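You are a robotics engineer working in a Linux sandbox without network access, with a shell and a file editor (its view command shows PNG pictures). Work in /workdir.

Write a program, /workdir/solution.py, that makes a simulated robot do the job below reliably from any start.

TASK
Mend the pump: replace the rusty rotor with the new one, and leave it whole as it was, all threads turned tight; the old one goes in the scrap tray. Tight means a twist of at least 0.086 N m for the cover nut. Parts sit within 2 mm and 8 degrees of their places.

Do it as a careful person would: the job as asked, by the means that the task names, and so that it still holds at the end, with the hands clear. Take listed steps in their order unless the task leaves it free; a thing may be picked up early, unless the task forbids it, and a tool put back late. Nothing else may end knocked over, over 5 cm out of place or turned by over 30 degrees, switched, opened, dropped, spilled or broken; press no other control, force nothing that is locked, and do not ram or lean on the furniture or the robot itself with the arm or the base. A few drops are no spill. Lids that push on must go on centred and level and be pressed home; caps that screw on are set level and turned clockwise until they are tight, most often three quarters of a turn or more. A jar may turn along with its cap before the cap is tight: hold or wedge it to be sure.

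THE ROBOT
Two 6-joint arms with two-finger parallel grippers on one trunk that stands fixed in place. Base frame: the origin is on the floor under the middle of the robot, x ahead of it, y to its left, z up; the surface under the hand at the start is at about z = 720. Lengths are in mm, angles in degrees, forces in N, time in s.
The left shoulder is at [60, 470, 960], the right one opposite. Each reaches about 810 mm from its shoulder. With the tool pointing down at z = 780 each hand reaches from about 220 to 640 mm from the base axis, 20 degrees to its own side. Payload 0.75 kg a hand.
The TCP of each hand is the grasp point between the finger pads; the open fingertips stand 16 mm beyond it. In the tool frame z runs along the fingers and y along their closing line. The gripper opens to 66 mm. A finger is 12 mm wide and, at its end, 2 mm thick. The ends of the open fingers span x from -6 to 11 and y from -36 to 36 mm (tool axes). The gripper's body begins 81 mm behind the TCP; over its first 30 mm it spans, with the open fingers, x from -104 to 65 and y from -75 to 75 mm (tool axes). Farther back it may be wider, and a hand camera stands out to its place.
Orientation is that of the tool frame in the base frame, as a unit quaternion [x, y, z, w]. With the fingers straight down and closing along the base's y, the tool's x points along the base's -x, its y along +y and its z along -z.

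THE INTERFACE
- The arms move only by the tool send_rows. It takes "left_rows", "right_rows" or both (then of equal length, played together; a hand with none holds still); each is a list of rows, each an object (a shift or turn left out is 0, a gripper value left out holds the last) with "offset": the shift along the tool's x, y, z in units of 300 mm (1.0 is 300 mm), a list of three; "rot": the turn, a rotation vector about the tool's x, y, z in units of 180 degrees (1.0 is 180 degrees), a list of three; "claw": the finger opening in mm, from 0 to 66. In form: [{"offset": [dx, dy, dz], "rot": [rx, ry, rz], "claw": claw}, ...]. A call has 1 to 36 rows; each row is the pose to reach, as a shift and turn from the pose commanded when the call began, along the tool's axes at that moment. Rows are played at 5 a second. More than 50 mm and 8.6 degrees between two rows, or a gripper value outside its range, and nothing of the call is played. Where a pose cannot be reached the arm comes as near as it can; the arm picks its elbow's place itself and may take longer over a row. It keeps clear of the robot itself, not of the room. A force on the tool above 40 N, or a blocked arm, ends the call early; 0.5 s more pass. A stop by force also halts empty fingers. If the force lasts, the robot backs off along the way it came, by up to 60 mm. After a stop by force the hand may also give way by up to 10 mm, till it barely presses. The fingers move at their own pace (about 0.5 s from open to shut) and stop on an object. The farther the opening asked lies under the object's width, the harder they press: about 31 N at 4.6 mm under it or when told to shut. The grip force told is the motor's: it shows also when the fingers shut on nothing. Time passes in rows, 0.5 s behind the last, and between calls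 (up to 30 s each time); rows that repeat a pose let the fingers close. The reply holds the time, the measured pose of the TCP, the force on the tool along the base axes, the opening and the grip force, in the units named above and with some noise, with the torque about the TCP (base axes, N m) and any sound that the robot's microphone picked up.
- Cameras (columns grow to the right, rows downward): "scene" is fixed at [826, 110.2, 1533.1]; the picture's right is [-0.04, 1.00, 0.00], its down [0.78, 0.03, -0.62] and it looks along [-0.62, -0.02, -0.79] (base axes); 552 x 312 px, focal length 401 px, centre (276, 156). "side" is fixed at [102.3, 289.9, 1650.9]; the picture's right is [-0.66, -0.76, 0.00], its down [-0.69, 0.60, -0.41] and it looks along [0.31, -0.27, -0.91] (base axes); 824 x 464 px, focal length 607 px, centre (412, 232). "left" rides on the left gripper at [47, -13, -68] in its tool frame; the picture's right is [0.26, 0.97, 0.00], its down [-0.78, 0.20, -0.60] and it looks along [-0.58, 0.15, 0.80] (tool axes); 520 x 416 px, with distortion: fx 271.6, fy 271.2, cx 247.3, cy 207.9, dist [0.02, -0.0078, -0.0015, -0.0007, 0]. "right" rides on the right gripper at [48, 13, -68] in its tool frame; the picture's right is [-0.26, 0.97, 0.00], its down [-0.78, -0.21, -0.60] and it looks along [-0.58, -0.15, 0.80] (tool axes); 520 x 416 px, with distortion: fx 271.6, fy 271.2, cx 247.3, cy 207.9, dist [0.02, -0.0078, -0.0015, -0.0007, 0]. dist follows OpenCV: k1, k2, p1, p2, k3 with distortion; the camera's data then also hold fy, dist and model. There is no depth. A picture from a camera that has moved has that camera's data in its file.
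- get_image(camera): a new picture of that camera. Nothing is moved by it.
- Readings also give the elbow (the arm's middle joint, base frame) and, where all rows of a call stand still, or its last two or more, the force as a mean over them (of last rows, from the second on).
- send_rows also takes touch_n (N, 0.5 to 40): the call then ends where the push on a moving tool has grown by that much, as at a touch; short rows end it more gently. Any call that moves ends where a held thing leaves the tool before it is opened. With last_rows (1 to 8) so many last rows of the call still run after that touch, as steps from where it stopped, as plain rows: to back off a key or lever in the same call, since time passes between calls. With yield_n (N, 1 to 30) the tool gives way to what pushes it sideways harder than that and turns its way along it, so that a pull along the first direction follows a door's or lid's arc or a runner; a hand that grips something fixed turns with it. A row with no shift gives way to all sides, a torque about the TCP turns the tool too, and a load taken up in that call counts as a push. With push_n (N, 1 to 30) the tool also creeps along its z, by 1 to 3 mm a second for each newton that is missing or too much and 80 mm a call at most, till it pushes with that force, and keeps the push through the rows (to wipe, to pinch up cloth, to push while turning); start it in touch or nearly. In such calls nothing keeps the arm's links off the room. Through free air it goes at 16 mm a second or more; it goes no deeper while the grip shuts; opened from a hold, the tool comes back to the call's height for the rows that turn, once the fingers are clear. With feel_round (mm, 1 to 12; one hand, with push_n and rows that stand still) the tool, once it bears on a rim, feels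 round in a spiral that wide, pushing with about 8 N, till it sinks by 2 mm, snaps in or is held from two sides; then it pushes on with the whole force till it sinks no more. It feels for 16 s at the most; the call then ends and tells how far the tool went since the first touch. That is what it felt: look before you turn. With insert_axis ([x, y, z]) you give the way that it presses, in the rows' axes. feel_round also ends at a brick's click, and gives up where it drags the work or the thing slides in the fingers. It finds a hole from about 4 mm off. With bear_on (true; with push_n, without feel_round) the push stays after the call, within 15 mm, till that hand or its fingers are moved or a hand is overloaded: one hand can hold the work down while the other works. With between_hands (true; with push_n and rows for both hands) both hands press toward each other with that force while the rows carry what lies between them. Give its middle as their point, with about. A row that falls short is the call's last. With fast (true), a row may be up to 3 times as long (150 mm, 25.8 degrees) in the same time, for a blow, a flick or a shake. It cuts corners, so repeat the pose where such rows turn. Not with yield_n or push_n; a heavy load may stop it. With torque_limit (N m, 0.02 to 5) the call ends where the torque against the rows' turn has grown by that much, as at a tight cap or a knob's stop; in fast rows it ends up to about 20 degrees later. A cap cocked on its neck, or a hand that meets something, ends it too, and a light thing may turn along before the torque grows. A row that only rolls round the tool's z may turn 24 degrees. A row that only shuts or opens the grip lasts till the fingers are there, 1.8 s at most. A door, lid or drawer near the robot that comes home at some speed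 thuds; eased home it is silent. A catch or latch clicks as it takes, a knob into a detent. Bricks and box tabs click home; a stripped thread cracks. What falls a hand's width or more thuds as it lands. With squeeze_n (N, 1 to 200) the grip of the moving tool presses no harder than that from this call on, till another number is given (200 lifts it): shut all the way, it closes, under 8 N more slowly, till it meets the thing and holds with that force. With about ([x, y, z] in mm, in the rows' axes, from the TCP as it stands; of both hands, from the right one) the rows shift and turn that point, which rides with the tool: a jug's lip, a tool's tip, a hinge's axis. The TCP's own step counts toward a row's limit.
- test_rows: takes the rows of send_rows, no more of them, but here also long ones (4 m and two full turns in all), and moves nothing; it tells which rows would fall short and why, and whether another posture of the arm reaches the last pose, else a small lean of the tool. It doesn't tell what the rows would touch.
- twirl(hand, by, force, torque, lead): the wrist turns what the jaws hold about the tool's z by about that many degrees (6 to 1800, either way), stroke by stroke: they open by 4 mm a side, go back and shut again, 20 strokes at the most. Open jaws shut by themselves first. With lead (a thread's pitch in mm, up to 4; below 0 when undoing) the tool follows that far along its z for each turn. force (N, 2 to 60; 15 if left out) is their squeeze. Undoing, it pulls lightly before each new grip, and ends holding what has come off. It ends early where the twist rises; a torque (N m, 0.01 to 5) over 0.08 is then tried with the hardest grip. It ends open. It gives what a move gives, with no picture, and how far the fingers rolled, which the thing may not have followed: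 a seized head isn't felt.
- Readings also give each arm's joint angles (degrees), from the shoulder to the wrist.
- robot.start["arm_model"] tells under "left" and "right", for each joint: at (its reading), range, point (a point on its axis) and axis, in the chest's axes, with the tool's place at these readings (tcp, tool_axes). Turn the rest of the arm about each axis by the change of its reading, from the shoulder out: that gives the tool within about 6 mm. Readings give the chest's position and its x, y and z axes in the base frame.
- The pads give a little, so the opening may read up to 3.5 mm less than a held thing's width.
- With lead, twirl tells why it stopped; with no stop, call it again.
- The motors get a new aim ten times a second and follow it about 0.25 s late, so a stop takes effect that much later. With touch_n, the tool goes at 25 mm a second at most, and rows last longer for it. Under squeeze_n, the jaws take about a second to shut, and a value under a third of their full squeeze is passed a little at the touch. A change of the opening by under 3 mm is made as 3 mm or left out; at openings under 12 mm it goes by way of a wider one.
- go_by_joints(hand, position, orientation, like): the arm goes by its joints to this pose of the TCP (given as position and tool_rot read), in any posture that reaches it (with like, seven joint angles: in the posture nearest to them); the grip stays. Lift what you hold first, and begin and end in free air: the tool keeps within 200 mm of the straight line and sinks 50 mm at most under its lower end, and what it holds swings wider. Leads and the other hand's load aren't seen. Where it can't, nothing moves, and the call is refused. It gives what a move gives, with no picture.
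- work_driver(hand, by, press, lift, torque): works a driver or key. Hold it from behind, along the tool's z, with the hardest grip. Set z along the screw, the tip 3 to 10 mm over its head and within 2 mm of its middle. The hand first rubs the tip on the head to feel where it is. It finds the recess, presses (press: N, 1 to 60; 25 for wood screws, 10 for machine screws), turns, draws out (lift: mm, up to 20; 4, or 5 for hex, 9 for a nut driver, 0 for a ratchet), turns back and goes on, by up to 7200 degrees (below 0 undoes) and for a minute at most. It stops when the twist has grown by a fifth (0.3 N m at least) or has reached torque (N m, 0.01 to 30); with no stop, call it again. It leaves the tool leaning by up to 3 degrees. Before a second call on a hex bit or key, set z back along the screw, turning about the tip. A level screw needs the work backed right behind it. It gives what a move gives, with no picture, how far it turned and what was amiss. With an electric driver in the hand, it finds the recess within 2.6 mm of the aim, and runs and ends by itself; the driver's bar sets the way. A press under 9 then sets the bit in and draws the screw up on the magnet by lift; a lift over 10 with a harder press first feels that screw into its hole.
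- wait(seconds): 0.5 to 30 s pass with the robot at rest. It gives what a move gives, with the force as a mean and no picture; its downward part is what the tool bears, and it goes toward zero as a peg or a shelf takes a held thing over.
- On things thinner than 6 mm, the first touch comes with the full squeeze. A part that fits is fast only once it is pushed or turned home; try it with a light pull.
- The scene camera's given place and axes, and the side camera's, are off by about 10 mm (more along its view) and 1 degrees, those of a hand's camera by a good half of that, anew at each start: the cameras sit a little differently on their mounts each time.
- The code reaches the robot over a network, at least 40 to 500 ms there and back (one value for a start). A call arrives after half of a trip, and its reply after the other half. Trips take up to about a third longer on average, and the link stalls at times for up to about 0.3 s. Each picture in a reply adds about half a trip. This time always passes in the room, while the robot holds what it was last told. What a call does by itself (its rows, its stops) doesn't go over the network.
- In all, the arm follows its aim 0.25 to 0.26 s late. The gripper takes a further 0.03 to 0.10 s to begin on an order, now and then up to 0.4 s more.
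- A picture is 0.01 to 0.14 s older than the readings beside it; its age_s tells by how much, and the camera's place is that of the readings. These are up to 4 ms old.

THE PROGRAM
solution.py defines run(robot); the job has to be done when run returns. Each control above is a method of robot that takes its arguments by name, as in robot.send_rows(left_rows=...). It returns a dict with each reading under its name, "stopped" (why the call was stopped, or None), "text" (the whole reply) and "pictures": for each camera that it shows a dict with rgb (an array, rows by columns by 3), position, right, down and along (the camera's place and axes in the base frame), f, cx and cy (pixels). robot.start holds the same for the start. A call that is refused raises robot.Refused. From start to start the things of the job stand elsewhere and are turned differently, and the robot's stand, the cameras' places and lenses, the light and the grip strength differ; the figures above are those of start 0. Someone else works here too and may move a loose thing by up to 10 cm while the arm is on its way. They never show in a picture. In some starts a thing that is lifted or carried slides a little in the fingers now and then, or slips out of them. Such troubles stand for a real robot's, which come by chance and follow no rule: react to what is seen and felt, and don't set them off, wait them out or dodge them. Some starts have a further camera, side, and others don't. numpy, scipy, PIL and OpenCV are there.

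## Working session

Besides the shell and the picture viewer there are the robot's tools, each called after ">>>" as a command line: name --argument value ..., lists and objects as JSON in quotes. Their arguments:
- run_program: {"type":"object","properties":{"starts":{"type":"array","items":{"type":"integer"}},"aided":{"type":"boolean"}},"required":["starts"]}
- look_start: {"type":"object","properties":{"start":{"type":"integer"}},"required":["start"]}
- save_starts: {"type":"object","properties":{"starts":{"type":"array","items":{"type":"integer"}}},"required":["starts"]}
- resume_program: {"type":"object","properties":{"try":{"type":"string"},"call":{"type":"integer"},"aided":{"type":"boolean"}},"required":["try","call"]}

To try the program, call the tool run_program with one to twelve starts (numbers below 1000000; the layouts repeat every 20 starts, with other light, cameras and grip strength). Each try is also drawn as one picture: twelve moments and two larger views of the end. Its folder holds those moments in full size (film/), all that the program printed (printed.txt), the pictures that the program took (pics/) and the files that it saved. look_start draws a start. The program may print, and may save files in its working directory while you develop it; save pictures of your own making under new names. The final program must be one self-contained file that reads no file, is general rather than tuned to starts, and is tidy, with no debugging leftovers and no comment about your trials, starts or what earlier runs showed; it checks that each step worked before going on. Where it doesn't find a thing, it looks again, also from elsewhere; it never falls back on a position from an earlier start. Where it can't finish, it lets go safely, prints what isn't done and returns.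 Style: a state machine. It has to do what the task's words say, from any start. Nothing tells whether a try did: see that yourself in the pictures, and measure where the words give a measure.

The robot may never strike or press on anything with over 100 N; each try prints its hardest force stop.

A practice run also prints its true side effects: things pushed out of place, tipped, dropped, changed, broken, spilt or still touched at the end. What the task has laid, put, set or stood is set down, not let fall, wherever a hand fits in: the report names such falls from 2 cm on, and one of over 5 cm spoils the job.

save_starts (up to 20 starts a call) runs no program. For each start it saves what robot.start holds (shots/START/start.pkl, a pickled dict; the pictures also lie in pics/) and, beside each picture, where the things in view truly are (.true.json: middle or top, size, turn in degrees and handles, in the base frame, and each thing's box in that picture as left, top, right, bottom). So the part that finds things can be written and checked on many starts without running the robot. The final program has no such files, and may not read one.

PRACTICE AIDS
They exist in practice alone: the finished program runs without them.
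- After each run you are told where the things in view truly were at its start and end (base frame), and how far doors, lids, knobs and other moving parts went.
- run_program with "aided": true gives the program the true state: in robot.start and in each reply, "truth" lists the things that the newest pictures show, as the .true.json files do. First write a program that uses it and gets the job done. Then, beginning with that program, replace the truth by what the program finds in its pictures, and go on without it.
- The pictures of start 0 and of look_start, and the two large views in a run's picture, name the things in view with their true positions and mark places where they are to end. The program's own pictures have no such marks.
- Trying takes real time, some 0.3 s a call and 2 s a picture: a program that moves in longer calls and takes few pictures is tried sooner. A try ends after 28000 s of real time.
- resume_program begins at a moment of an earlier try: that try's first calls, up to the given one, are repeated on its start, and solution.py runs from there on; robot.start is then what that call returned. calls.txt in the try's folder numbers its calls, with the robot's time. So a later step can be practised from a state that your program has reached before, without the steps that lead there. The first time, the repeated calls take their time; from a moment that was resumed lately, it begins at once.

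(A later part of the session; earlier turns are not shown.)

```bash
cd /workdir && wc -l src/*.py && cat src/c_arm.py
```

```text
  120 src/a_geom.py
  422 src/b_vision.py
  322 src/c_arm.py
  259 src/d_plan.py
  693 src/e_job.py
 1816 total
# ---------------------------------------------------------------- an arm with its hand camera

UPPER_ARM = np.array([59.55, 0.0, 300.0])
FOREARM = 300.0
HAND = 199.7
JOINT_LOW = np.array([-170, -100, 22, -170, -100, -172])
JOINT_HIGH = np.array([170, 69, 175, 170, 124, 172])
BEARING = np.array([0, 1, 0.5, 0, 0, 0])


class Arm:
    """Moves one hand in the bench frame, though its joints are soft, sticky and misread.

    The calibration holds six joint offsets, a shift of the arm's foot, and the shift and turn of
    the camera on its mount. Every sight of the pump or the fingers refines it.
    """

    def __init__(self, robot, name):
        self.robot, self.name = robot, name
        self.sign = -1 if name == "left" else 1
        start = robot.start
        self.shoulder = np.add(start["arm_model"][name]["point"][1], np.round(start["chest position"]))
        self._read(start)
        self.command, self.command_known = self._forward(self.joints), False
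        self.mount = inverse(self.command) @ View(start["pictures"][name]).camera
        self.held, self.grip = None, None
        self.set_bench(pose())

    def set_bench(self, bench):
        """Work in this frame from now on, with a fresh calibration."""
        self.base = inverse(bench)
        self.calibration = np.zeros(15)
        self.doubt = spread([4, 0.7, 1, 3, 3, 4], [30, 30, 10], [8] * 3, [0.7] * 3)

    # Kinematics and readings

    def _forward(self, joints):
        axes = turn_z(self.sign * joints[0]) @ turn_y(joints[1])
        place = self.shoulder + axes @ UPPER_ARM
        axes = axes @ turn_y(joints[2])
        place = place + axes[:, 2] * FOREARM
        axes = axes @ turn_z(self.sign * joints[3]) @ turn_y(joints[4]) @ turn_z(self.sign * joints[5])
        return pose(place + axes[:, 2] * HAND, axes)

    def _backward(self, tool):
        """The joint angles for a pose, or for each of a stack of poses."""
        x, y, z = (tool[..., :3, 3] - HAND * tool[..., :3, 2] - self.shoulder).T
        upper, crank = norm(UPPER_ARM), np.arctan2(UPPER_ARM[0], UPPER_ARM[2])
        bend = np.arccos(np.clip((x * x + y * y + z * z - upper ** 2 - FOREARM ** 2) / (2 * upper * FOREARM), -1, 1))
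        lean = np.arctan2(np.hypot(x, y), z) - np.arctan2(FOREARM * np.sin(bend), upper + FOREARM * np.cos(bend))
        swing = np.arctan2(y, x)
        forearm = Rotation.from_euler("ZY", np.array([swing, lean + bend]).T)
        rest = (forearm.inv().as_matrix() @ tool[..., :3, :3]).T
        return np.degrees([self.sign * swing, lean - crank, bend + crank,
                           self.sign * np.arctan2(rest[2, 1], rest[2, 0]), np.arccos(np.clip(rest[2, 2], -1, 1)),
                           self.sign * np.arctan2(rest[1, 2], -rest[0, 2])]).T

    def _slopes(self, joints):
        here = self._forward(joints)
        return np.array([difference(self._forward(joints + step), here) for step in np.eye(6) * 1e-3]).T * 1e3

    def _read(self, reply):
        """Take in a reply; the tool's pose sharpens the coarsely rounded joint angles."""
        self.reply = {key: value for key, value in reply.items() if key != "pictures"}
        joints = np.delete(reply[self.name + "_joint angles"], 2)
        tool = pose(reply[self.name + "_position"], Rotation.from_quat(reply[self.name + "_tool_rot"]).as_matrix())
        slopes = self._slopes(joints)
        error = difference(tool, self._forward(joints))
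        self.joints = joints + np.linalg.solve(slopes.T @ slopes + 4 * np.eye(6), slopes.T @ error)
        self.opening = reply[self.name + "_width"]
        self.pull, self.twist = -reply[self.name + "_contact_force"][2], reply[self.name + "_torque"][2]

    def _tool(self, calibration, joints):
        return pose(calibration[6:9]) @ self.base @ self._forward(joints + calibration[:6])

    def _lens(self, calibration):
        return nudged(self.mount, calibration[9:])

    @property
    def tool(self):
        """Where the tool truly is."""
        return self._tool(self.calibration, self.joints)

    def joints_for(self, goal):
        return wrap(self._backward(inverse(pose(self.calibration[6:9]) @ self.base) @ goal) - self.calibration[:6])

    def reaches(self, goal, spare=0.0):
        joints = self.joints_for(goal)
        return np.all((joints > JOINT_LOW + spare) & (joints < JOINT_HIGH - spare * (np.arange(6) == 5)), axis=-1)

    def within_reach(self, goal):
        """The pose drawn toward the shoulder, and off the wrist's stop, as far as needed."""
        inward = unit((apply(self.base, self.shoulder) - goal[:3, 3]) * [1, 1, 0])
        for _ in range(100):
            if self.joints_for(goal)[2] < JOINT_LOW[2] + 8:
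                goal = pose(5 * inward) @ goal
        excess = self.joints_for(goal)[5] - np.clip(self.joints_for(goal)[5], JOINT_LOW[5] + 1, JOINT_HIGH[5] - 1)
        return turned(goal, -self.sign * excess)

    def roll_left(self, way, tool=None):
        """How far the wrist can roll on, counter-clockwise for way 1 and clockwise for -1."""
        return JOINT_HIGH[5] + way * self.sign * (self.joints if tool is None else self.joints_for(tool))[5]

    def upright(self, place, yaw=0.0):
        """The tool pointing down at a place, turned by yaw from the robot's forward direction."""
        return pose(place, turn_z(yaw + yaw_of(self.base)) @ DOWN)

    # Motion

    def _friction(self, joints):
        """How far each joint sags from its command, and half the band in which it sticks."""
        tool = self._forward(joints)
        sag = 0.00285 * norm((tool[:3, 3] - self.shoulder)[:2])
        return np.array([0, sag, 0.42, 0, 0, 0]), np.array([0.1, 0.42 + sag / 2, 0.33, 0.1, 0.1, 0.15])

    def _play(self, changes, opening=None, **options):
        """Shift and turn the command in its own axes, row by row; tells whether all rows ran."""
        rows = [{"offset": (row[:3] / 300).tolist(), "rot": (row[3:] / 180).tolist()} for row in changes]
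        if opening is not None:
            rows[0]["claw"] = float(np.clip(opening, 0, 66))
        self._read(self.robot.send_rows(**{self.name + "_rows": rows}, **options))
        self.command = self.command @ nudged(pose(), changes[-1])
        ran = not self.reply["stopped"] and "out of reach" not in self.reply["text"]
        if not ran:
            self.command = self._forward(self.joints - 0.75 * self._friction(self.joints)[0])
            self.command_known = False
        if self.held and self.opening < self.held.hold.width - 3.5:
            part = self.release()
            part.lost, part.dropped, part.seated = True, True, False
            raise Trouble(f"the {part.name} slipped out of the fingers")
        return ran

    def _send(self, path, **options):
        """Command the poses of these joint angles in turn; the first is neared in steps if it is far."""
        def change_to(joints):
            return difference(inverse(self.command) @ self._forward(joints), pose())

        first = change_to(path[0])
        steps = int(max(norm(first[:3]) / 49, norm(first[3:]) / 8.5)) + 1
        near = steps == 1 or self._play(np.outer(np.arange(1, steps) / steps, first))
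        return near and self._play([change_to(joints) for joints in path], **options)

    def _aim(self, joints, course):
        """The command under which the arm, moving on this course, has these joint angles."""
        sag, band = self._friction(joints)
        return joints - sag + band * np.clip(course / 0.15, -1, 1)

    def roll(self, angle, pace=20.0, **options):
        """Turn the wrist alone, counter-clockwise as seen from behind the hand."""
        angles = np.r_[np.linspace(0, angle, int(abs(angle) / pace) + 2)[1:], angle]
        return self._play(np.outer(angles, [0, 0, 0, 0, 0, -1]), **options)

    def anchor(self):
        """In free air, replace a command that a stop has left unknown by a known one."""
        if self.command_known:
            return
        joints = self._aim(self.joints, 0)
        command = self._forward(joints)
        with suppress(self.robot.Refused):
            self._read(self.robot.go_by_joints(
                hand=self.name, position=command[:3, 3].tolist(), like=np.insert(joints, 2, 0).tolist(),
                orientation=Rotation.from_matrix(command[:3, :3]).as_quat().tolist()))
            self.command, self.command_known = command, not self.reply["stopped"]

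    def move(self, goal, pace=20.0, opening=None):
        """Go straight to a pose, to within a few millimetres, by pace mm a row."""
        if not self.reaches(goal):
            raise Trouble(f"the {self.name} hand can't reach that far")
        twist = self.sign * (self.joints[5] - self.joints_for(goal)[5])
        going = abs(twist) < 100 or self.roll(twist - 40 * np.sign(twist))
        start = self.tool
        change = difference(goal, start)
        count = int(max(norm(change[:3]) / pace, norm(change[3:]) / 6)) + 1
        path = np.array([self.joints_for(nudged(start, change * share)) for share in np.linspace(0, 1, count + 1)])
        aims = [self._aim(joints, course * count) for joints, course in zip(path[1:], np.diff(path, axis=0))]
        for first in range(0, count, 35):
            piece = aims[first:first + 35]
            going = going and self._send(piece + piece[-1:], opening=opening)
        if not going:
            raise Trouble(f"the {self.name} hand was stopped on its way")

    def correct(self, goal, press=0.0):
        """One feedback step toward a near pose, stepping over each joint's sticking band.

        With press, shoulder and elbow don't steer but bear down by that many degrees more.
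        """
        weights = np.array([3, 3, 0 if press else 3, 1.5, 1.5, 4])
        slopes = self._slopes(self.joints) * weights[:, None] * (BEARING * press == 0)
        error = difference(self._forward(self.joints_for(goal)), self._forward(self.joints))
        step = np.linalg.solve(slopes.T @ slopes + 2 * np.eye(6), slopes.T @ (error * weights))
        sag, band = self._friction(self.joints)
        command = self._backward(self.command)
        slack = np.maximum(band - np.sign(step) * (command + sag - self.joints), 0)
        command += slack * np.clip(step / [0.04, 0.15, 0.15, 0.15, 0.1, 0.2], -1, 1) ** 3 + press * BEARING
        shares = np.r_[np.linspace(0, 1, int(abs(error[2]) / 2) + 2)[1:], 1]
        if not self._send(command + 0.85 * np.outer(shares, step)):
            raise Trouble(f"the {self.name} hand was stopped")

    def settle(self, goal, across=0.5, height=1.5, tries=10):
        """Correct until the tool rests at the goal, or on something; tells whether it is at the goal."""
        for attempt in range(tries):
            error, leeway = difference(goal, self.tool), 1 + max(attempt - 3, 0) / 6
            if max(norm(error[:2]) / across, abs(error[2]) / height, norm(error[3:]) / 1.2) < leeway:
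                return True
            if self.pressing() > 1:
                break
            self.correct(goal)
        return False

    def lift(self, height, pull, step=7.0):
        """Creep straight up, pulling with at most so many newtons; tells whether the hand got there."""
        start = self.tool
        for _ in range(int(2 * height / step) + 8):
            risen = self.tool[2, 3] - start[2, 3]
            if risen > height or self.pull > pull:
                break
            self.correct(raised(start, risen + step))
        return risen > height

    def lower(self, goal, step=3.0, across=0.7):
        """Creep straight down to the goal; tells whether something bore the hand before that."""
        stuck = 0
        for _ in range(50):
            error = difference(goal, self.tool)
            if error[2] > -0.7 or stuck >= 3:
                break
            drop = min(step if norm(error[:2]) < across else 1.5, -error[2])
            self.correct(raised(goal, -error[2] - drop), 0.25 * bool(stuck))
            sunk = goal[2, 3] - self.tool[2, 3] - error[2]
            if sunk < 1.3 and self.pull < -9:
                stuck += 2
            else:
                stuck = stuck + 1 if sunk < 0.4 and (stuck or self.pressing() > 0) else 0
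        return stuck >= 3

    def wiggle(self, radius, twist):
        """Circle once with the fingertips, twisting to and fro, under the push that the hand has."""
        command, phases = self._backward(self.command), np.arange(12) * np.pi / 6
        slopes = np.linalg.pinv(self._slopes(self.joints) * (BEARING == 0))
        changes = np.zeros((14, 6))
        changes[:12, :2], changes[:12, 5] = circle(radius, corners=12), twist * np.sin(2 * phases)
        self._send(command + changes @ slopes.T)

    def pressing(self):
        """By how many degrees the shoulder's command bears down beyond its sticking band."""
        return self._backward(self.command)[1] - self._aim(self.joints, 1)[1]

    def relax(self, push=0.0):
        """Centre each joint in its sticking band; a push of 1 or -1 just about sinks or lifts the hand."""
        self._send([self._aim(self.joints, 0) + push * self._friction(self.joints)[1] * (BEARING > 0)])

    def jaws(self, opening):
        self._play(np.zeros((3, 6)), opening)

    def release(self):
        """Count the held part as left where it is now, and give it."""
        part, self.held = self.held, None
        part.pose = self.tool @ self.grip
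        return part

    # Sight

    def _camera(self, view, calibration):
        return self._tool(calibration, view.joints) @ self._lens(calibration)

    def look(self):
        view = View(self.robot.get_image(camera=self.name)["pictures"][self.name])
        view.joints = self.joints
        view.camera = self._camera(view, self.calibration)
        view.maps["free"] = view.beside(finger_bulk(self.opening), 2, self._lens(self.calibration))
        return view

    def sight_fingers(self):
        """Find the camera's place on the hand from the fingers at three openings."""
        shots = []
        for opening in (20, 42, 66):
            self.jaws(opening)
            view = View(self.robot.get_image(camera=self.name)["pictures"][self.name])
            shots.append((view, fingers(self.opening, colour="dark"), self._lens))
        shifts = grid(np.arange(-18, 19, 1.5), np.arange(-18, 19, 1.5), np.arange(-28, 29, 4)) @ self.mount[:3, :3].T
        contrast = 0
        for view, solids, _ in shots:
            dark = cv2.GaussianBlur((view.maps["value"] < 90).astype(np.float32), (0, 0), 2)
            for _, points, outward, _ in visible_edges(view, solids, self.mount):
                for side in (-1, 1):
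                    probes = (points + 2 * side * outward)[::4] - shifts[:, None]
                    contrast = contrast - side * view.sample(dark, view.project(probes, self.mount)).sum(1)
        guess = np.r_[self.calibration[:9], shifts[np.argmax(contrast)], 0, 0, 0]
        fit = Fit(shots, self.calibration, self.doubt, (10, 6, 3, 2), guess)
        if fit.score > 0.6:
            self.calibration, self.doubt = fit.values, fit.covariance
        return fit.score > 0.6

    def sight_pump(self, view, solids, search=0):
        """Refine the calibration on the pump, sought up to search mm from where it should be."""
        shots = [(view, solids, functools.partial(self._camera, view))]
        doubt = self.doubt + spread([0, 0.02, 0.03, 0.08, 0.08, 0.1], [0.25] * 3, [0] * 6)
        fits = [Fit(shots, self.calibration, doubt, (8, 4, 2, 2))]
        steps = np.arange(-search, search + 1, 2.5)
        shifts = grid(steps, steps, [0])
        for roll in np.arange(-search, search + 1, 30) / 5 if search else ():
            guess = self.calibration + roll * np.eye(15)[5]
            view.camera = self._camera(view, guess)
            guess[6:9] -= shifts[pump_likeness(view, shifted_poses(shifts)).argmax()]
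            fits.append(Fit(shots, self.calibration, doubt, (16, 12, 8, 8, 5, 3, 2, 2), guess))
        fit = max(fits, key=lambda fit: fit.hits * fit.score)
        found = fit.score > 0.5 and fit.hits > 50
        if found:
            self.calibration, self.doubt = fit.values, fit.covariance
        view.camera = self._camera(view, self.calibration)
        return found

    def recalibrate(self, views, solids, calibration, doubt):
        """Begin anew from an earlier calibration, and fit it to all views at once; tells whether they agree."""
        shots = [(view, solids, functools.partial(self._camera, view)) for view in views]
        fit = Fit(shots, calibration, doubt, (8, 5, 3, 2, 2), self.calibration)
        self.calibration, self.doubt = fit.values, fit.covariance
        for view in views:
            view.camera = self._camera(view, self.calibration)
        return fit.score > 0.65
```

```bash
cd /workdir && sed -n 1,520p src/e_job.py
```

```text
# ---------------------------------------------------------------- the skills

NEAR = (6, 4, 2, 2)
FAR = (12, 8, 5, 3, 2, 2)
IN_PLACE = [0.3, 0.3, 0.1, 0.1, 0.1, 0.5]
STANDING = [4, 4, 0.1, 0.1, 0.1, 8]
ASKEW = [4, 4, 4, 8, 8, 8]
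IN_HAND = [0.7, 0.3, 2.5, 0.5, 4, 1.5]
ROTOR_LEEWAY = 5
TIGHT_TWIST = 0.16
PINCH_TURN = 5  # how far beyond whole turns a nut goes till it has that twist
LOOKOUT_RANGE = np.array([110, 220])


class Mechanic:
    """Knows where the things are, and how to look for them, carry them and turn them."""

    def __init__(self, robot):
        self.robot = robot
        self.nuts, self.cover, self.old, self.new = make_parts()
        self.parts = [self.cover, self.old, self.new, *self.nuts]
        self.tray = Thing("scrap tray", TRAY, 180, bulk=TRAY_BULK)
        self.things = [self.tray, *self.parts]
        self.obstacles = []
        self.arms = [Arm(robot, name) for name in ("right", "left")]
        self.working = list(self.arms)
        self.table = TableMap()
        self.hemmed_in = None

    # What is where

    def scenery(self, without=None):
        """All known solids; the pump's housing and seated cover keep their edges as landmarks."""
        for arm in self.arms:
            if arm.held:
                arm.held.pose = arm.tool @ arm.grip
        landmark = COVER[0] if self.cover.seated else None
        return HOUSING + [solid.at(thing.pose, solid is not landmark) for thing in self.things
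                          if thing is not without and not thing.lost for solid in thing.bulk]

    def room(self, without=None, more=()):
        arm = self.arms[0]
        body = ROBOT_BODY.at(pose(arm.calibration[6:9] * [1, 1, 0]) @ arm.base)
        return Room(self.table.bare, [*self.scenery(without), *self.obstacles, body, *more])

    def look(self, arm, search=0):
        """Take a picture with a hand, and set the arm right by the pump if it shows."""
        view = arm.look()
        view.shows_pump = arm.sight_pump(view, self.scenery(), search)
        return view

    def look_round(self, arm, place):
        """Four views from above a place, with the wrist rolled on in between."""
        goal = arm.within_reach(arm.upright(place))
        way = 1 if arm.roll_left(1) > arm.roll_left(-1) else -1
        self.travel(arm, turned(goal, way * (307 - arm.roll_left(way, goal))), None if arm.held else 66)
        views = []
        while len(views) < 4:
            if views and not arm.roll(90 * way):
                raise Trouble(f"the {arm.name} hand was stopped")
            views.append(self.look(arm))
            if arm.held:
                views[-1].maps["free"] *= views[-1].beside([apply(arm.tool @ arm.grip, arm.held.corners)], 8)
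        return views

    def calibrate(self, arm):
        """Set an arm right by views of its fingers and of the pump; gives those of the pump and the table."""
        self.travel(arm, arm.within_reach(arm.upright([-15, -55 * arm.sign, 165])))
        if not arm.sight_fingers():
            raise Trouble(f"the {arm.name} camera doesn't show the fingers")
        by_fingers = arm.calibration, arm.doubt
        views = [self.look(arm, 60)]
        if not views[0].shows_pump:
            raise Trouble("the pump isn't where it seemed to be")
        for x, y, z, yaw in ((-10, 50, 150, 80), (-15, 50, 135, 0), (-20, 0, 160, -70)):
            arm.move(arm.within_reach(arm.upright([x, -y * arm.sign, z], yaw * arm.sign)))
            views.append(self.look(arm, 15))
        views += self.look_round(arm, [-30, -150 * arm.sign, 200])
        if not arm.recalibrate(views, self.scenery(), *by_fingers):
            raise Trouble(f"the {arm.name} camera's views of the pump don't agree")
        return views

    def best_fit(self, thing, views, guesses, doubt, reaches=NEAR, axes=np.eye(3)):
        others = self.scenery(thing)
        fits = (fit_pose(views, thing.solids + [solid.at(inverse(guess), True) for solid in others],
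                         guess, doubt, reaches, axes) for guess in guesses)
        return max(fits, key=lambda fit: fit.hits * fit.score)

    def sight(self, thing, views, doubt, reaches=NEAR, axes=np.eye(3), guesses=None):
        """Fit a thing's pose anew; tells whether it is about where it was thought to be."""
        fit = self.best_fit(thing, views, guesses or [thing.pose], doubt, reaches, axes)
        if fit.score > 0.4:
            thing.pose = fit.pose
        return fit.score > 0.4

    def sight_loose(self, part, view, reaches=NEAR):
        """Sight a part that rests on something, and may be turned otherwise than it seemed."""
        return self.sight(part, [view], STANDING, reaches, guesses=[turned(part.pose, yaw) for yaw in (0, -15, 15, 30)])

    def is_gone(self, thing, views):
        """Whether the views show a thing's place without the thing."""
        fit = self.best_fit(thing, views, [thing.pose], [2, 2, 1.5, 1, 1, 5])
        return fit.visible > 40 and fit.hits < 0.33 * fit.visible

    def guesses(self, thing, views, rests, within):
        """Yield likely poses of a thing: first in one of these rests on some surface, then propped up anyhow."""
        tops = tops_of(self.scenery(thing))
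        away = np.linalg.norm(TABLE[..., :2] - thing.middle()[:2], axis=2)
        near = (depth_within(~self.table.bare) < 25 + thing.radius / 2) & (away < within)
        places = np.r_[TABLE[near], (TABLE + tops[..., None] * UP)[near & (tops > 0)]]
        over_seat = grid([], [], []) if thing.seat is None else thing.seat[:3, 3] + grid([0], [0], range(24))
        corners = apply(thing.pose, thing.corners)
        sunk = (tops[cells(corners)] - corners[:, 2]).max()
        resting = [raised(thing.pose, sunk * (abs(sunk) < 6))]
        resting += likely_poses(views, thing.solids, thing.headings(pose()), over_seat, 3)
        for rest in rests:
            rough = likely_poses(views, thing.solids, thing.headings(rest), places, 30)
            resting += shaken_home(views, thing.solids, rough, [2, 2, 0, 0, 0, 7], 10)
        yield resting
        props = cv2.dilate(np.maximum(tops, 22 * ~self.table.bare), np.ones((int(thing.radius / 1.5),) * 2))
        near &= (away < 130) & (TABLE[..., :2] % 6 == 0).all(2)
        places = np.vstack([TABLE[near & (props + thing.radius * (props > 0) > z - 8)] + z * UP
                            for z in range(6, 100, 6)])
        rough = likely_poses(views, thing.solids, thing.all_turns(), places, 60, 2.5)
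        yield shaken_home(views, thing.solids, rough, [2, 2, 2, 7, 7, 7], 10)

    def find(self, thing, views, within=np.inf, upright=False):
        """Search views for a thing, up to some distance from where it was; tells whether it shows."""
        def merit(fit):
            sunk = apply(fit.pose, thing.corners)[:, 2].min() < -4
            if sunk or any(solid.contains(apply(fit.pose, thing.centre)) for solid in HOUSING[:3]):
                return 0
            return fit.hits / max(fit.visible, 220)

        others = [part for part in self.parts if part not in (thing, self.cover) and not part.lost]
        views = [view.without([apply(part.pose, part.corners) for part in others]) for view in views]
        best, best_merit = None, thing.least_score
        for guesses in self.guesses(thing, views, thing.rests[:1] if upright else thing.rests, within):
            for guess in guesses + [guess @ pose(8 * UP, DOWN) for guess in guesses if thing is self.cover]:
                fit = self.best_fit(thing, views, [guess], STANDING, NEAR[1:])
                askew = self.best_fit(thing, views, [fit.pose], ASKEW, FAR[1:])
                change = difference(askew.pose, fit.pose)
                if max(merit(fit), merit(askew) - 0.05) > best_merit:
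                    propped = merit(askew) > merit(fit) + 0.1 and (change[2] > 3 or norm(change[3:5]) > 5)
                    best, best_merit = (askew if propped else fit).pose, max(merit(fit), merit(askew) - 0.05)
            if upright or best_merit > thing.least_score + 0.1:
                break
        if best is not None:
            thing.pose = turned(best, 180 * (thing is self.cover and best[:3, 0] @ thing.pose[:3, 0] < 0))
        return best is not None

    def seek(self, thing, views):
        """Look for a lost thing: in these views, then where it last was, then all over the table."""
        def look_at(place, height):
            arm = min(self.arms, key=lambda arm: (not arm.held, 60 * (arm not in self.working) + arm.sign * place[1]))
            place = place - np.clip(norm(place) - 110, 0, 50) * unit(place)
            return self.look_round(arm, np.r_[place / max(norm(place / LOOKOUT_RANGE), 1), height])

        stations = [(thing.middle()[:2], 160), ((-40, -200), 190), ((-40, 200), 190), ((-100, 0), 200), ((90, 0), 200)]
        for station in stations + [None]:
            if self.find(thing, views):
                close = look_at(thing.middle()[:2], 165)
                if self.find(thing, close, 25):
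                    thing.lost = thing.hidden = False
                    return close
            if station:
                views = look_at(np.array(station[0], float), station[1]) + views[:8]
        thing.hidden = True
        return []

    def note_seated(self, part):
        """Tell from its pose whether a part sits in its place; a nut does once it is on its stud."""
        error = difference(part.pose, part.seat)
        height, tilt = (10, 6) if part in self.nuts else (1.3, 2.7)
        part.seated = norm(error[:2]) < 2 and error[2] < height and tilt_of(part.pose) < tilt

    def in_tray(self, part):
        return bool(np.all(np.abs(apply(inverse(self.tray.pose), part.middle())) < [64, 54, 45]))

    def sight_held(self, arm):
        """See how the held part sits in the fingers by now; it may have slid down or turned in them."""
        part = arm.held
        view = self.look(arm)
        part.pose = arm.tool @ arm.grip
        guesses = [raised(part.pose, -slide) for slide in np.arange(0, np.clip(part.overhang(arm.tool) - 3, 1, 25), 7)]
        guesses += [turned(part.pose, yaw) for yaw in (-8, 8, -16, 16, -25, 25) if part not in self.nuts]
        if self.sight(part, [view], IN_HAND, FAR, arm.tool[:3, :3], guesses):
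            arm.grip = inverse(arm.tool) @ part.pose
        return view

    # Moving about

    def park(self, arm):
        self.travel(arm, arm.upright(apply(arm.base, [300, -arm.sign * 400, 1010])), 66, alone=False)
        self.working.remove(arm)

    def travel(self, arm, goal, opening=None, alone=True):
        """Go to a pose in free air over whatever is in the way, with the other arm parked."""
        for other in [other for other in self.working if alone and other is not arm]:
            self.park(other)
        self.working += [arm] * (arm not in self.working)
        start = arm.tool
        marks = [goal]
        if self.table.bare is not None:
            room, points = self.room(arm.held), hand_points(round(max(arm.opening, opening or 0)))
            if arm.held:
                points = np.r_[points, apply(arm.grip, arm.held.corners[::3])]
            change = difference(goal, start)
            if abs(arm.joints_for(goal)[5] - arm.joints[5]) > 20:
                points = np.vstack([points @ turn_z(angle) for angle in range(0, 360, 20)])
            way = [nudged(start, change * share) for share in np.linspace(0, 1, int(norm(change[:3]) / 8) + 2)]
            lacking = np.array([12 - room.clearance(apply(mark, points), 1) for mark in way])
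            if lacking.max() > 4:
                level = max(mark[2, 3] + lack for mark, lack in zip(way, lacking) if lack > 0)
                marks = [arm.within_reach(raised(end, level - end[2, 3])) for end in (start, goal)
                         if level > end[2, 3] + 2] + marks
        for mark in marks:
            if norm(difference(mark, arm.tool)[:2]) > 20:
                arm.anchor()
            arm.move(mark, 12 if arm.held else 20, opening if mark is goal else None)

    # Picking and placing

    def spots_for(self, part, more=()):
        """Where a part that is out of the pump may be set down on the table."""
        return self.room(part, more).free_spots(part, part.rests[:1], near=part.seat[:2, 3])

    def tray_spots(self):
        room = self.room(self.old)
        floor = room.heights[cells(self.tray.pose[:3, 3])]
        return room.free_spots(self.old, self.old.rests, floor, self.tray.pose[:2, 3], apart=20)

    def arrange(self, part, goals, into_seat=False):
        """Choose the arm, grasp and goal for a part; if need be it is first stood elsewhere on the table."""
        for _ in range(4):
            try:
                arm, grasp, goal, direct = self.room(part).route(self.arms, part, goals, into_seat)
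            except Trouble:
                self.hemmed_in = None if part.on_pump() or self.in_tray(part) else part
                raise
            if direct:
                return arm, grasp, goal
            self.take(arm, part, grasp)
            self.set_down(arm, goal)
        raise Trouble(f"the {part.name} can't be brought to its place")

    def reach_for(self, arm, part, grasp):
        """Bring the open fingers down round a part, looking at it on the way."""
        above = part.overhang(part.pose @ grasp) + 8
        self.travel(arm, raised(part.pose @ grasp, above + 20), part.hold.opening)
        for height, reaches in ((above, FAR), (0, NEAR)):
            view = self.look(arm)
            if part.seated:
                self.sight(part, [view], IN_PLACE)
            elif not self.sight_loose(part, view, reaches) and self.is_gone(part, [view]):
                part.lost = True
                raise Trouble(f"the {part.name} is no longer where it was")
            arm.move(raised(part.pose @ grasp, height), 3)
        self.sight(part, [self.look(arm)], IN_PLACE if part.seated else STANDING)

    def grip(self, arm, part, grasp):
        """Shut the fingers on a part; they draw it into their middle."""
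        for _ in range(4):
            arm.settle(part.pose @ grasp, 0.8, 1.4)
            arm.jaws(part.hold.width - 12)
            if abs(arm.opening / part.hold.width - 1) < 0.105:
                grip = inverse(arm.tool) @ part.pose
                arm.held, arm.grip = part, pose([0, -apply(grip, part.hold.point)[1], 0]) @ grip
                return
            arm.jaws(part.hold.opening)
            if part in self.nuts and part.seated:
                self.sight_nut(arm, part, 30)
            elif not (part.seated or self.sight_loose(part, self.look(arm))):
                break
        raise Trouble(f"the fingers missed the {part.name}")

    def take(self, arm, part, grasp):
        """Pick a part up, drawing it straight off if it is on the pump."""
        self.reach_for(arm, part, grasp)
        self.grip(arm, part, grasp)
        if not part.on_pump():
            arm.move(raised(arm.tool, 20), 3)
        elif not arm.lift(42 if part is self.cover else 27, 28):
            raise Trouble(f"the {part.name} is stuck")
        part.seated = False
        self.sight_held(arm)

    def let_go(self, arm):
        """Open the fingers and rise clear of the part."""
        arm.relax(0.5)
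        part = arm.release()
        arm.jaws(part.hold.opening)
        arm.move(raised(arm.tool, part.overhang(arm.tool) + 15), 4)

    def set_down(self, arm, goal):
        """Stand the held part on the table or in the tray."""
        part = arm.held
        self.travel(arm, raised(goal, 34) @ inverse(arm.grip))
        view = self.sight_held(arm)
        if part is self.old and norm(goal[:2, 3] - self.tray.pose[:2, 3]) < 60:
            self.tray.lost = self.is_gone(self.tray, [view])
            if self.tray.lost:
                raise Trouble("the scrap tray is no longer where it was")
        arm.move(raised(goal, 10) @ inverse(arm.grip), 4)
        self.sight_held(arm)
        tool = goal @ inverse(arm.grip)
        arm.move(raised(tool, 3), 2)
        arm.lower(raised(tool, -10), across=3)
        self.sight_held(arm)
        if not -8 < part.pose[2, 3] - goal[2, 3] < 5:
            self.obstacles.append(Solid(circle(4, goal[:2, 3]), 0, TRAY_FLOOR + 1))
            raise Trouble(f"the {part.name} doesn't come to stand at the right height")
        self.let_go(arm)
        part.pose = nudged(goal, difference(part.pose, goal) * [1, 1, 0, 0, 0, 1])
        if not self.sight_loose(part, self.look(arm)):
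            part.lost = True
            raise Trouble(f"the {part.name} didn't stay as it was set down")

    def easiest(self, arm, spots, then=pose()):
        """The spot that suits the held part best, with room for the hand to move on by then."""
        room, tools = self.room(arm.held), np.reshape([spot for spot, _ in spots], (-1, 4, 4)) @ inverse(arm.grip)
        costs = [cost for _, cost in spots]
        for change in (pose(), then) if spots else ():
            costs = costs + room.strain(arm, tools @ change, arm.held.hold.opening) / 2
        if not np.isfinite(costs).any():
            raise Trouble(f"there is no room for the {arm.held.name}")
        return spots[np.argmin(costs)][0]

    def insert(self, arm, goal, entry, play, twist):
        """Lower the held part to a pose in the pump; it first meets it entry mm higher up."""
        part = arm.held
        self.travel(arm, raised(goal, entry + 18) @ inverse(arm.grip))
        self.sight_held(arm)
        arm.move(raised(goal, entry + 6) @ inverse(arm.grip), 2)
        self.sight_held(arm)
        arm.settle(raised(goal, entry + 2.5) @ inverse(arm.grip), 0.5, 2)
        for radius in (0, 1.0, 1.6, 2.2, 1.6, 2.8):
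            if radius:
                arm.wiggle(radius, twist * radius)
            arm.lower(raised(goal, -4) @ inverse(arm.grip))
            self.sight_held(arm)
            if part.pose[2, 3] < goal[2, 3] + play:
                part.seated = True
                return
        raise Trouble(f"the {part.name} doesn't go into its place")

    def leave_seated(self, arm, goal):
        """Let go of an inserted part, and see that it sits right."""
        part = arm.held
        part.lost = True
        self.let_go(arm)
        part.pose, part.seated = goal, False
        if self.sight(part, [self.look(arm)], [0.5, 0.5, 1, 1.5, 1.5, 4], FAR[1:]):
            part.lost = False
            self.note_seated(part)
        if not part.seated:
            raise Trouble(f"the {part.name} doesn't sit right")

    # Nuts

    def sight_nut(self, arm, nut, doubt):
        """See how high a nut sits on its stud and how it is turned, which is known within doubt."""
        nut.pose = pose([*nut.seat[:2, 3], np.clip(nut.pose[2, 3], COVER_TOP, 71)], turn_z(yaw_of(nut.pose)))
        guesses = [turned(raised(nut.pose, height), yaw) for height in (0, -2.5, 2.5)
                   for yaw in range(-30, 30, 10) if abs(yaw) <= doubt]
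        on_stud = [0.2, 0.2, 1.0, 0.1, 0.1, min(doubt, 5)]
        return self.sight(nut, [self.look(arm)], on_stud, (4, 3, 2, 2), guesses=guesses)

    def wound_up(self, arm, nut, way):
        """The grasp of a nut from which the wrist can turn it farthest: way 1 undoes, -1 tightens."""
        grasps = nut.hold.grasps[nut.hold.straight & arm.reaches(nut.pose @ nut.hold.grasps, 2)]
        if not len(grasps):
            raise Trouble("a nut is out of reach")
        return max(grasps, key=lambda grasp: arm.roll_left(way, nut.pose @ grasp))

    def grip_nut(self, nut, way):
        """Take a nut that is on its stud by its flats; gives the arm."""
        arm = self.room(nut).route(self.arms, nut, [(nut.pose, 0)], True)[0]
        self.travel(arm, raised(nut.pose @ self.wound_up(arm, nut, way), 28), nut.hold.opening + 6)
        nut.lost = not self.sight_nut(arm, nut, 30)
        if nut.lost:
            raise Trouble("a nut isn't on its stud")
        for height, pace in ((14, 4), (0, 2)):
            grasp = self.wound_up(arm, nut, way)
            arm.move(raised(nut.pose @ grasp, height), pace, nut.hold.width + 12)
            self.sight_nut(arm, nut, 3)
        self.grip(arm, nut, grasp)
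        return arm

    def regrip(self, arm, nut, way):
        """Let go of a nut, wind the wrist back, and take it by its flats again."""
        arm.release()
        arm.relax()
        arm.jaws(nut.hold.width + 12)
        grasp = self.wound_up(arm, nut, way)
        arm.roll(way * (arm.roll_left(way) - arm.roll_left(way, nut.pose @ grasp)))
        self.sight_nut(arm, nut, 1.5)
        self.grip(arm, nut, grasp)

    def unscrew(self, arm, nut):
        """Turn the held nut up its stud until a light pull lifts it off."""
        for stroke in range(14):
            arm.relax(-0.6)
            arm.roll(min(arm.roll_left(1), 300))
            if (stroke >= 7 or nut.pose[2, 3] > COVER_TOP + 7.3) and arm.lift(8, 8):
                nut.seated = False
                self.sight_held(arm)
                return
            self.regrip(arm, nut, 1)
        raise Trouble("a nut doesn't come off")

    def screw_down(self, arm, nut):
        """Run the held nut down its stud until the twist reads tight."""
        idle = [0.0]
        for _ in range(14):
            arm.relax(1.1 if (arm.tool @ arm.grip)[2, 3] > COVER_TOP + 5 else 0.3)
            while arm.roll_left(-1) > 30:
                pace = 5 if (arm.tool @ arm.grip)[2, 3] < COVER_TOP + 3.5 else 15
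                if arm.roll(-min(arm.roll_left(-1) - 25, 34 * pace), pace, torque_limit=0.08):
                    idle.append(arm.twist)
                elif self.tighten(arm, TIGHT_TWIST + max(np.median(idle) - 0.03, 0)):
                    return
            self.regrip(arm, nut, -1)
        raise Trouble("a nut doesn't get tight")

    def tighten(self, arm, twist):
        """Turn on in small steps; tells whether the twist got this high."""
        twists = [0.0]
        arm.relax()
        for _ in range(7):
            arm.roll(-3, 3)
            twists.append(arm.twist)
            if np.mean(twists[-2:]) > twist:
                print(f"A nut is turned to {np.mean(twists[-2:]):.2f} N m.")
                return True
        return False


# ---------------------------------------------------------------- the state machine

SETBACKS_PER_STATE = 8


class Job(Mechanic):
    """Each state does its work and names the next one; a trouble leads to the state recover."""

    def __init__(self, robot):
        super().__init__(robot)
        self.state = "survey"
        self.setbacks = Counter()
        self.trouble = None

    def run(self):
        while self.state:
            self.step()

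    def step(self):
        try:
            self.state = getattr(self, self.state)()
        except Exception as trouble:
            print(f"Setback in {self.state}: {trouble}")
            self.trouble = str(trouble)
            self.setbacks[self.state] += 1
            self.state = "recover" if self.setbacks[self.state] <= SETBACKS_PER_STATE else "finish"

    def loose_parts(self):
        return [part for part in self.parts if not (part.lost or part.seated)]

    def strays(self):
        return [part for part in self.loose_parts() if part.on_pump() and not part.overturned()]

    def closed(self):
        """Whether the cover is back on; till then it may lie over a lost nut."""
        return self.new.seated and self.cover.seated

    def work_left(self):
        """The states that still have work to do, in their order."""
        opening = not self.new.seated
        needs = {"take_nut_off": opening and any(nut.seated for nut in self.nuts),
                 "take_cover_off": opening and self.cover.seated,
                 "scrap_old_rotor": self.old.seated or self.old.dropped or not self.in_tray(self.old),
                 "fit_new_rotor": opening,
                 "turn_rotor_home": not opening and abs(self.new.turn_from_seat()) > ROTOR_LEEWAY,
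                 "put_cover_on": not self.closed(),
                 "put_nut_on": not all(nut.tight for nut in self.nuts)}
        return [state for state, needed in needs.items() if needed]

    def survey(self):
        """Find the pump, set both arms right by it, and look over the table."""
        self.table = TableMap()
        views = [View(picture) for picture in self.robot.start["pictures"].values()]
        if self.setbacks:
            for arm in self.arms:
                arm.set_bench(pose())
            arm = self.arms[self.setbacks["survey"] % 2]
            views = self.look_round(arm, [330, -30 * arm.sign * self.setbacks["survey"], 1030])
            self.park(arm)
            views += [View(self.robot.get_image(camera=name)["pictures"][name])
                      for name in ("scene", "side") if name in self.robot.start["pictures"]]
        bench = find_pump(views, 720)
        for arm in self.arms:
            arm.set_bench(bench)
        views = [view for arm in self.arms for view in self.calibrate(arm)]
        self.table.update(views, self.scenery())
        for thing in (self.tray, self.new):
            thing.lost = not self.find(thing, views, upright=True)
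        self.table.update(views, self.scenery())
        roll = Thing("kitchen roll", KITCHEN_ROLL, 360)  # as grey as the table, so the map misses it
        guesses = likely_poses(views, roll.solids, [pose()], TABLE[::2, ::2].reshape(-1, 3), 12, 1.8)
        if self.sight(roll, views, STANDING, FAR, guesses=guesses):
            self.obstacles = [Solid(circle(62), 0, 235).at(roll.pose)]
        return "check"

    def check(self):
        """See that the loose things are where they were, find those that aren't, and choose the next step."""
        arm = self.working[-1]
        views = self.look_round(arm, [0, 0, 170])
        for thing in self.things:
            if not (thing.lost or thing.seated or thing is arm.held):
                thing.lost = self.is_gone(thing, views)
```

```bash
cd /workdir && sed -n 520,700p src/e_job.py
```

```text
                thing.lost = self.is_gone(thing, views)
        for thing in self.things:
            if thing.lost and (self.closed() or not thing.hidden) and (thing is self.tray or not arm.held):
                views += self.seek(thing, views)
                if thing in self.parts and not thing.lost:
                    self.note_seated(thing)
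        self.table.update(views, self.scenery())
        missing = [thing for thing in self.things if thing.lost and (thing not in self.nuts or self.closed())]
        if missing:
            self.trouble = f"the {missing[0].name} is nowhere to be seen"
        if arm.held or self.strays():
            return "clear_away"
        if missing:
            return "finish"
        if self.hemmed_in:
            return "push_clear"
        if any(part.overturned() for part in self.loose_parts()):
            return "turn_over"
        return (self.work_left() + ["finish"])[0]

    def take_nut_off(self):
        nut = next(nut for nut in self.nuts if nut.seated)
        kept = self.room(self.cover).route(self.arms, self.cover, self.spots_for(self.cover), False)[2]
        arm = self.grip_nut(nut, 1)
        self.unscrew(arm, nut)
        self.set_down(arm, self.easiest(arm, self.spots_for(nut, [COVER[0].at(kept)])))
        return "check"

    def take_cover_off(self):
        arm, grasp, goal = self.arrange(self.cover, self.spots_for(self.cover))
        self.take(arm, self.cover, grasp)
        self.set_down(arm, goal)
        return "check"

    def scrap_old_rotor(self):
        """Set the rusty rotor down in the tray; one that has fallen in is picked up once more if it can be."""
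        self.old.dropped = False
        arm, grasp, goal = self.arrange(self.old, self.tray_spots())
        self.take(arm, self.old, grasp)
        self.set_down(arm, goal)
        return "check"

    def fit_new_rotor(self):
        """Lower the new rotor in mesh with the ring's teeth, however the ring stands."""
        arm, grasp, goal = self.arrange(self.new, [(turned(self.new.seat, yaw), 0) for yaw in range(0, 360, 90)], True)
        self.travel(arm, raised(goal @ grasp, 40), 66)
        view = self.look(arm)
        ring = max((fit_pose([view], RING, pose([0, ECCENTRICITY, BODY_TOP], turn_z(yaw)), [0.4, 0.4, 0.3, 0.3, 0.3, 6])
                    for yaw in range(-36, 36, 9)), key=lambda fit: fit.score)
        goal = turned(goal, 1.25 * wrap(yaw_of(ring.pose), 72))
        self.take(arm, self.new, grasp)
        self.insert(arm, goal, 14, 2.5, 2.5)
        self.leave_seated(arm, goal)
        return "check"

    def turn_rotor_home(self):
        """Turn the new rotor in the pump, and the ring with it, till it stands as the old one did."""
        arm, grasp, _ = self.arrange(self.new, [(self.new.pose, 0)], True)
        self.reach_for(arm, self.new, grasp)
        self.grip(arm, self.new, grasp)
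        arm.relax()
        arm.roll(-self.new.turn_from_seat(), 3)
        self.leave_seated(arm, self.new.seat)
        if abs(self.new.turn_from_seat()) > ROTOR_LEEWAY:
            raise Trouble("the new rotor is still turned from its place")
        return "check"

    def put_cover_on(self):
        arm, grasp, goal = self.arrange(self.cover, [(self.cover.seat, 0)], True)
        self.travel(arm, raised(goal @ grasp, 45), 66)
        self.look(arm)
        self.take(arm, self.cover, grasp)
        self.insert(arm, goal, 38, 2.5, 1.0)
        self.leave_seated(arm, goal)
        return "check"

    def put_nut_on(self):
        nut = next(nut for nut in self.nuts if not nut.tight)
        if nut.seated:
            arm = self.grip_nut(nut, -1)
        else:
            starts = [turned(raised(nut.seat, 7.5), yaw) for yaw in range(PINCH_TURN, 360, 60)]
            arm, grasp, _ = self.arrange(nut, [(start, 0) for start in starts], True)
            self.take(arm, nut, grasp)
            goal = max(starts, key=lambda start: arm.reaches(start @ grasp, 6) * arm.roll_left(-1, start @ grasp))
            self.insert(arm, goal, 4.5, 2.2, 0)
        self.screw_down(arm, nut)
        self.let_go(arm)
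        if not self.sight_nut(arm, nut, 30):
            raise Trouble("a nut isn't on its stud")
        if nut.pose[2, 3] > COVER_TOP + 3.5:
            self.unscrew(self.grip_nut(nut, 1), nut)
            raise Trouble("a nut jams on its stud")
        nut.tight = True
        return "check"

    def clear_away(self):
        """Set down a part that is left in the hand, or has fallen onto the pump."""
        arm = self.working[-1]
        part = arm.held or self.strays()[0]
        spots = [(spot, cost + 3 + tilt_of(spot) / 10) for spot, cost in self.room(part).free_spots(part, part.rests)]
        if part is self.old and not self.tray.lost:
            spots += self.tray_spots()
        if not arm.held:
            arm, grasp, _ = self.arrange(part, spots)
            self.take(arm, part, grasp)
        self.set_down(arm, self.easiest(arm, spots))
        return "check"

    def push_clear(self):
        """Push a part that no hand can grasp where it lies out into the open."""
        part, self.hemmed_in = self.hemmed_in, None
        arm, first, last = self.room(part).push(self.arms, part)
        self.travel(arm, raised(first, 65), 0)
        self.look(arm)
        arm.move(first, 3)
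        arm.settle(first, 1.5)
        part.lost = True
        arm.move(last, 2)
        arm.move(raised(last, 65), 5)
        return "check"

    def turn_over(self):
        """Tip an overturned nut or cover past its balance, low over the table, and draw the hand away."""
        part = next(part for part in self.loose_parts() if part.overturned())
        if part is self.cover:
            rests = [part.lying(tilt, roll) for tilt in (70, 75) for roll in (90, 270)]
        else:
            rolls = round(heading(part.pose[2, :2] * [-1, 1]), -1) + np.array([0, 60, 120])
            rests = [raised(part.lying(tilt, roll), 6) for tilt in (20, 35, 50, 100) for roll in rolls]
        spots = [(spot, cost + tilt_of(spot) / 6) for spot, cost in self.room(part).free_spots(part, rests)]
        arm, grasp, _ = self.arrange(part, spots)
        self.take(arm, part, grasp)
        back = pose([0, 0, -1.5 * part.radius])
        tool = self.easiest(arm, spots, back) @ inverse(arm.grip)
        self.travel(arm, raised(tool, 25))
        arm.lower(raised(tool, -3), across=3)
        arm.relax()
        arm.release().lost = True
        arm.jaws(part.hold.opening)
        arm.move(raised(arm.tool @ back, 8), 3)
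        arm.move(raised(arm.tool, 40), 5)
        return "check"

    def recover(self):
        """Get the hand free of the work, with the part that it holds unless that is fast."""
        if self.table.bare is None:
            return "survey"
        for arm in self.working:
            if arm.held and (arm.held.seated or not arm.lift(45, 28)):
                self.let_go(arm)
            if not arm.held:
                arm.jaws(max(arm.opening, 26))
                arm.move(arm.within_reach(raised(arm.tool, max(130 - arm.tool[2, 3], 5))), 8)
        return "check"

    def finish(self):
        """Leave the hands empty and clear, and tell what isn't done."""
        for arm in list(self.working):
            with suppress(Exception):
                if arm.held:
                    arm.lower(raised(arm.tool, -arm.tool[2, 3]), 6, 3)
                    self.let_go(arm)
            with suppress(Exception):
                self.park(arm)
        if self.work_left():
            print(f"Stopped, as {self.trouble}. Not done:", ", ".join(self.work_left()).replace("_", " "))
        else:
            print("The pump is mended.")
        return None


def run(robot):
    Job(robot).run()
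```

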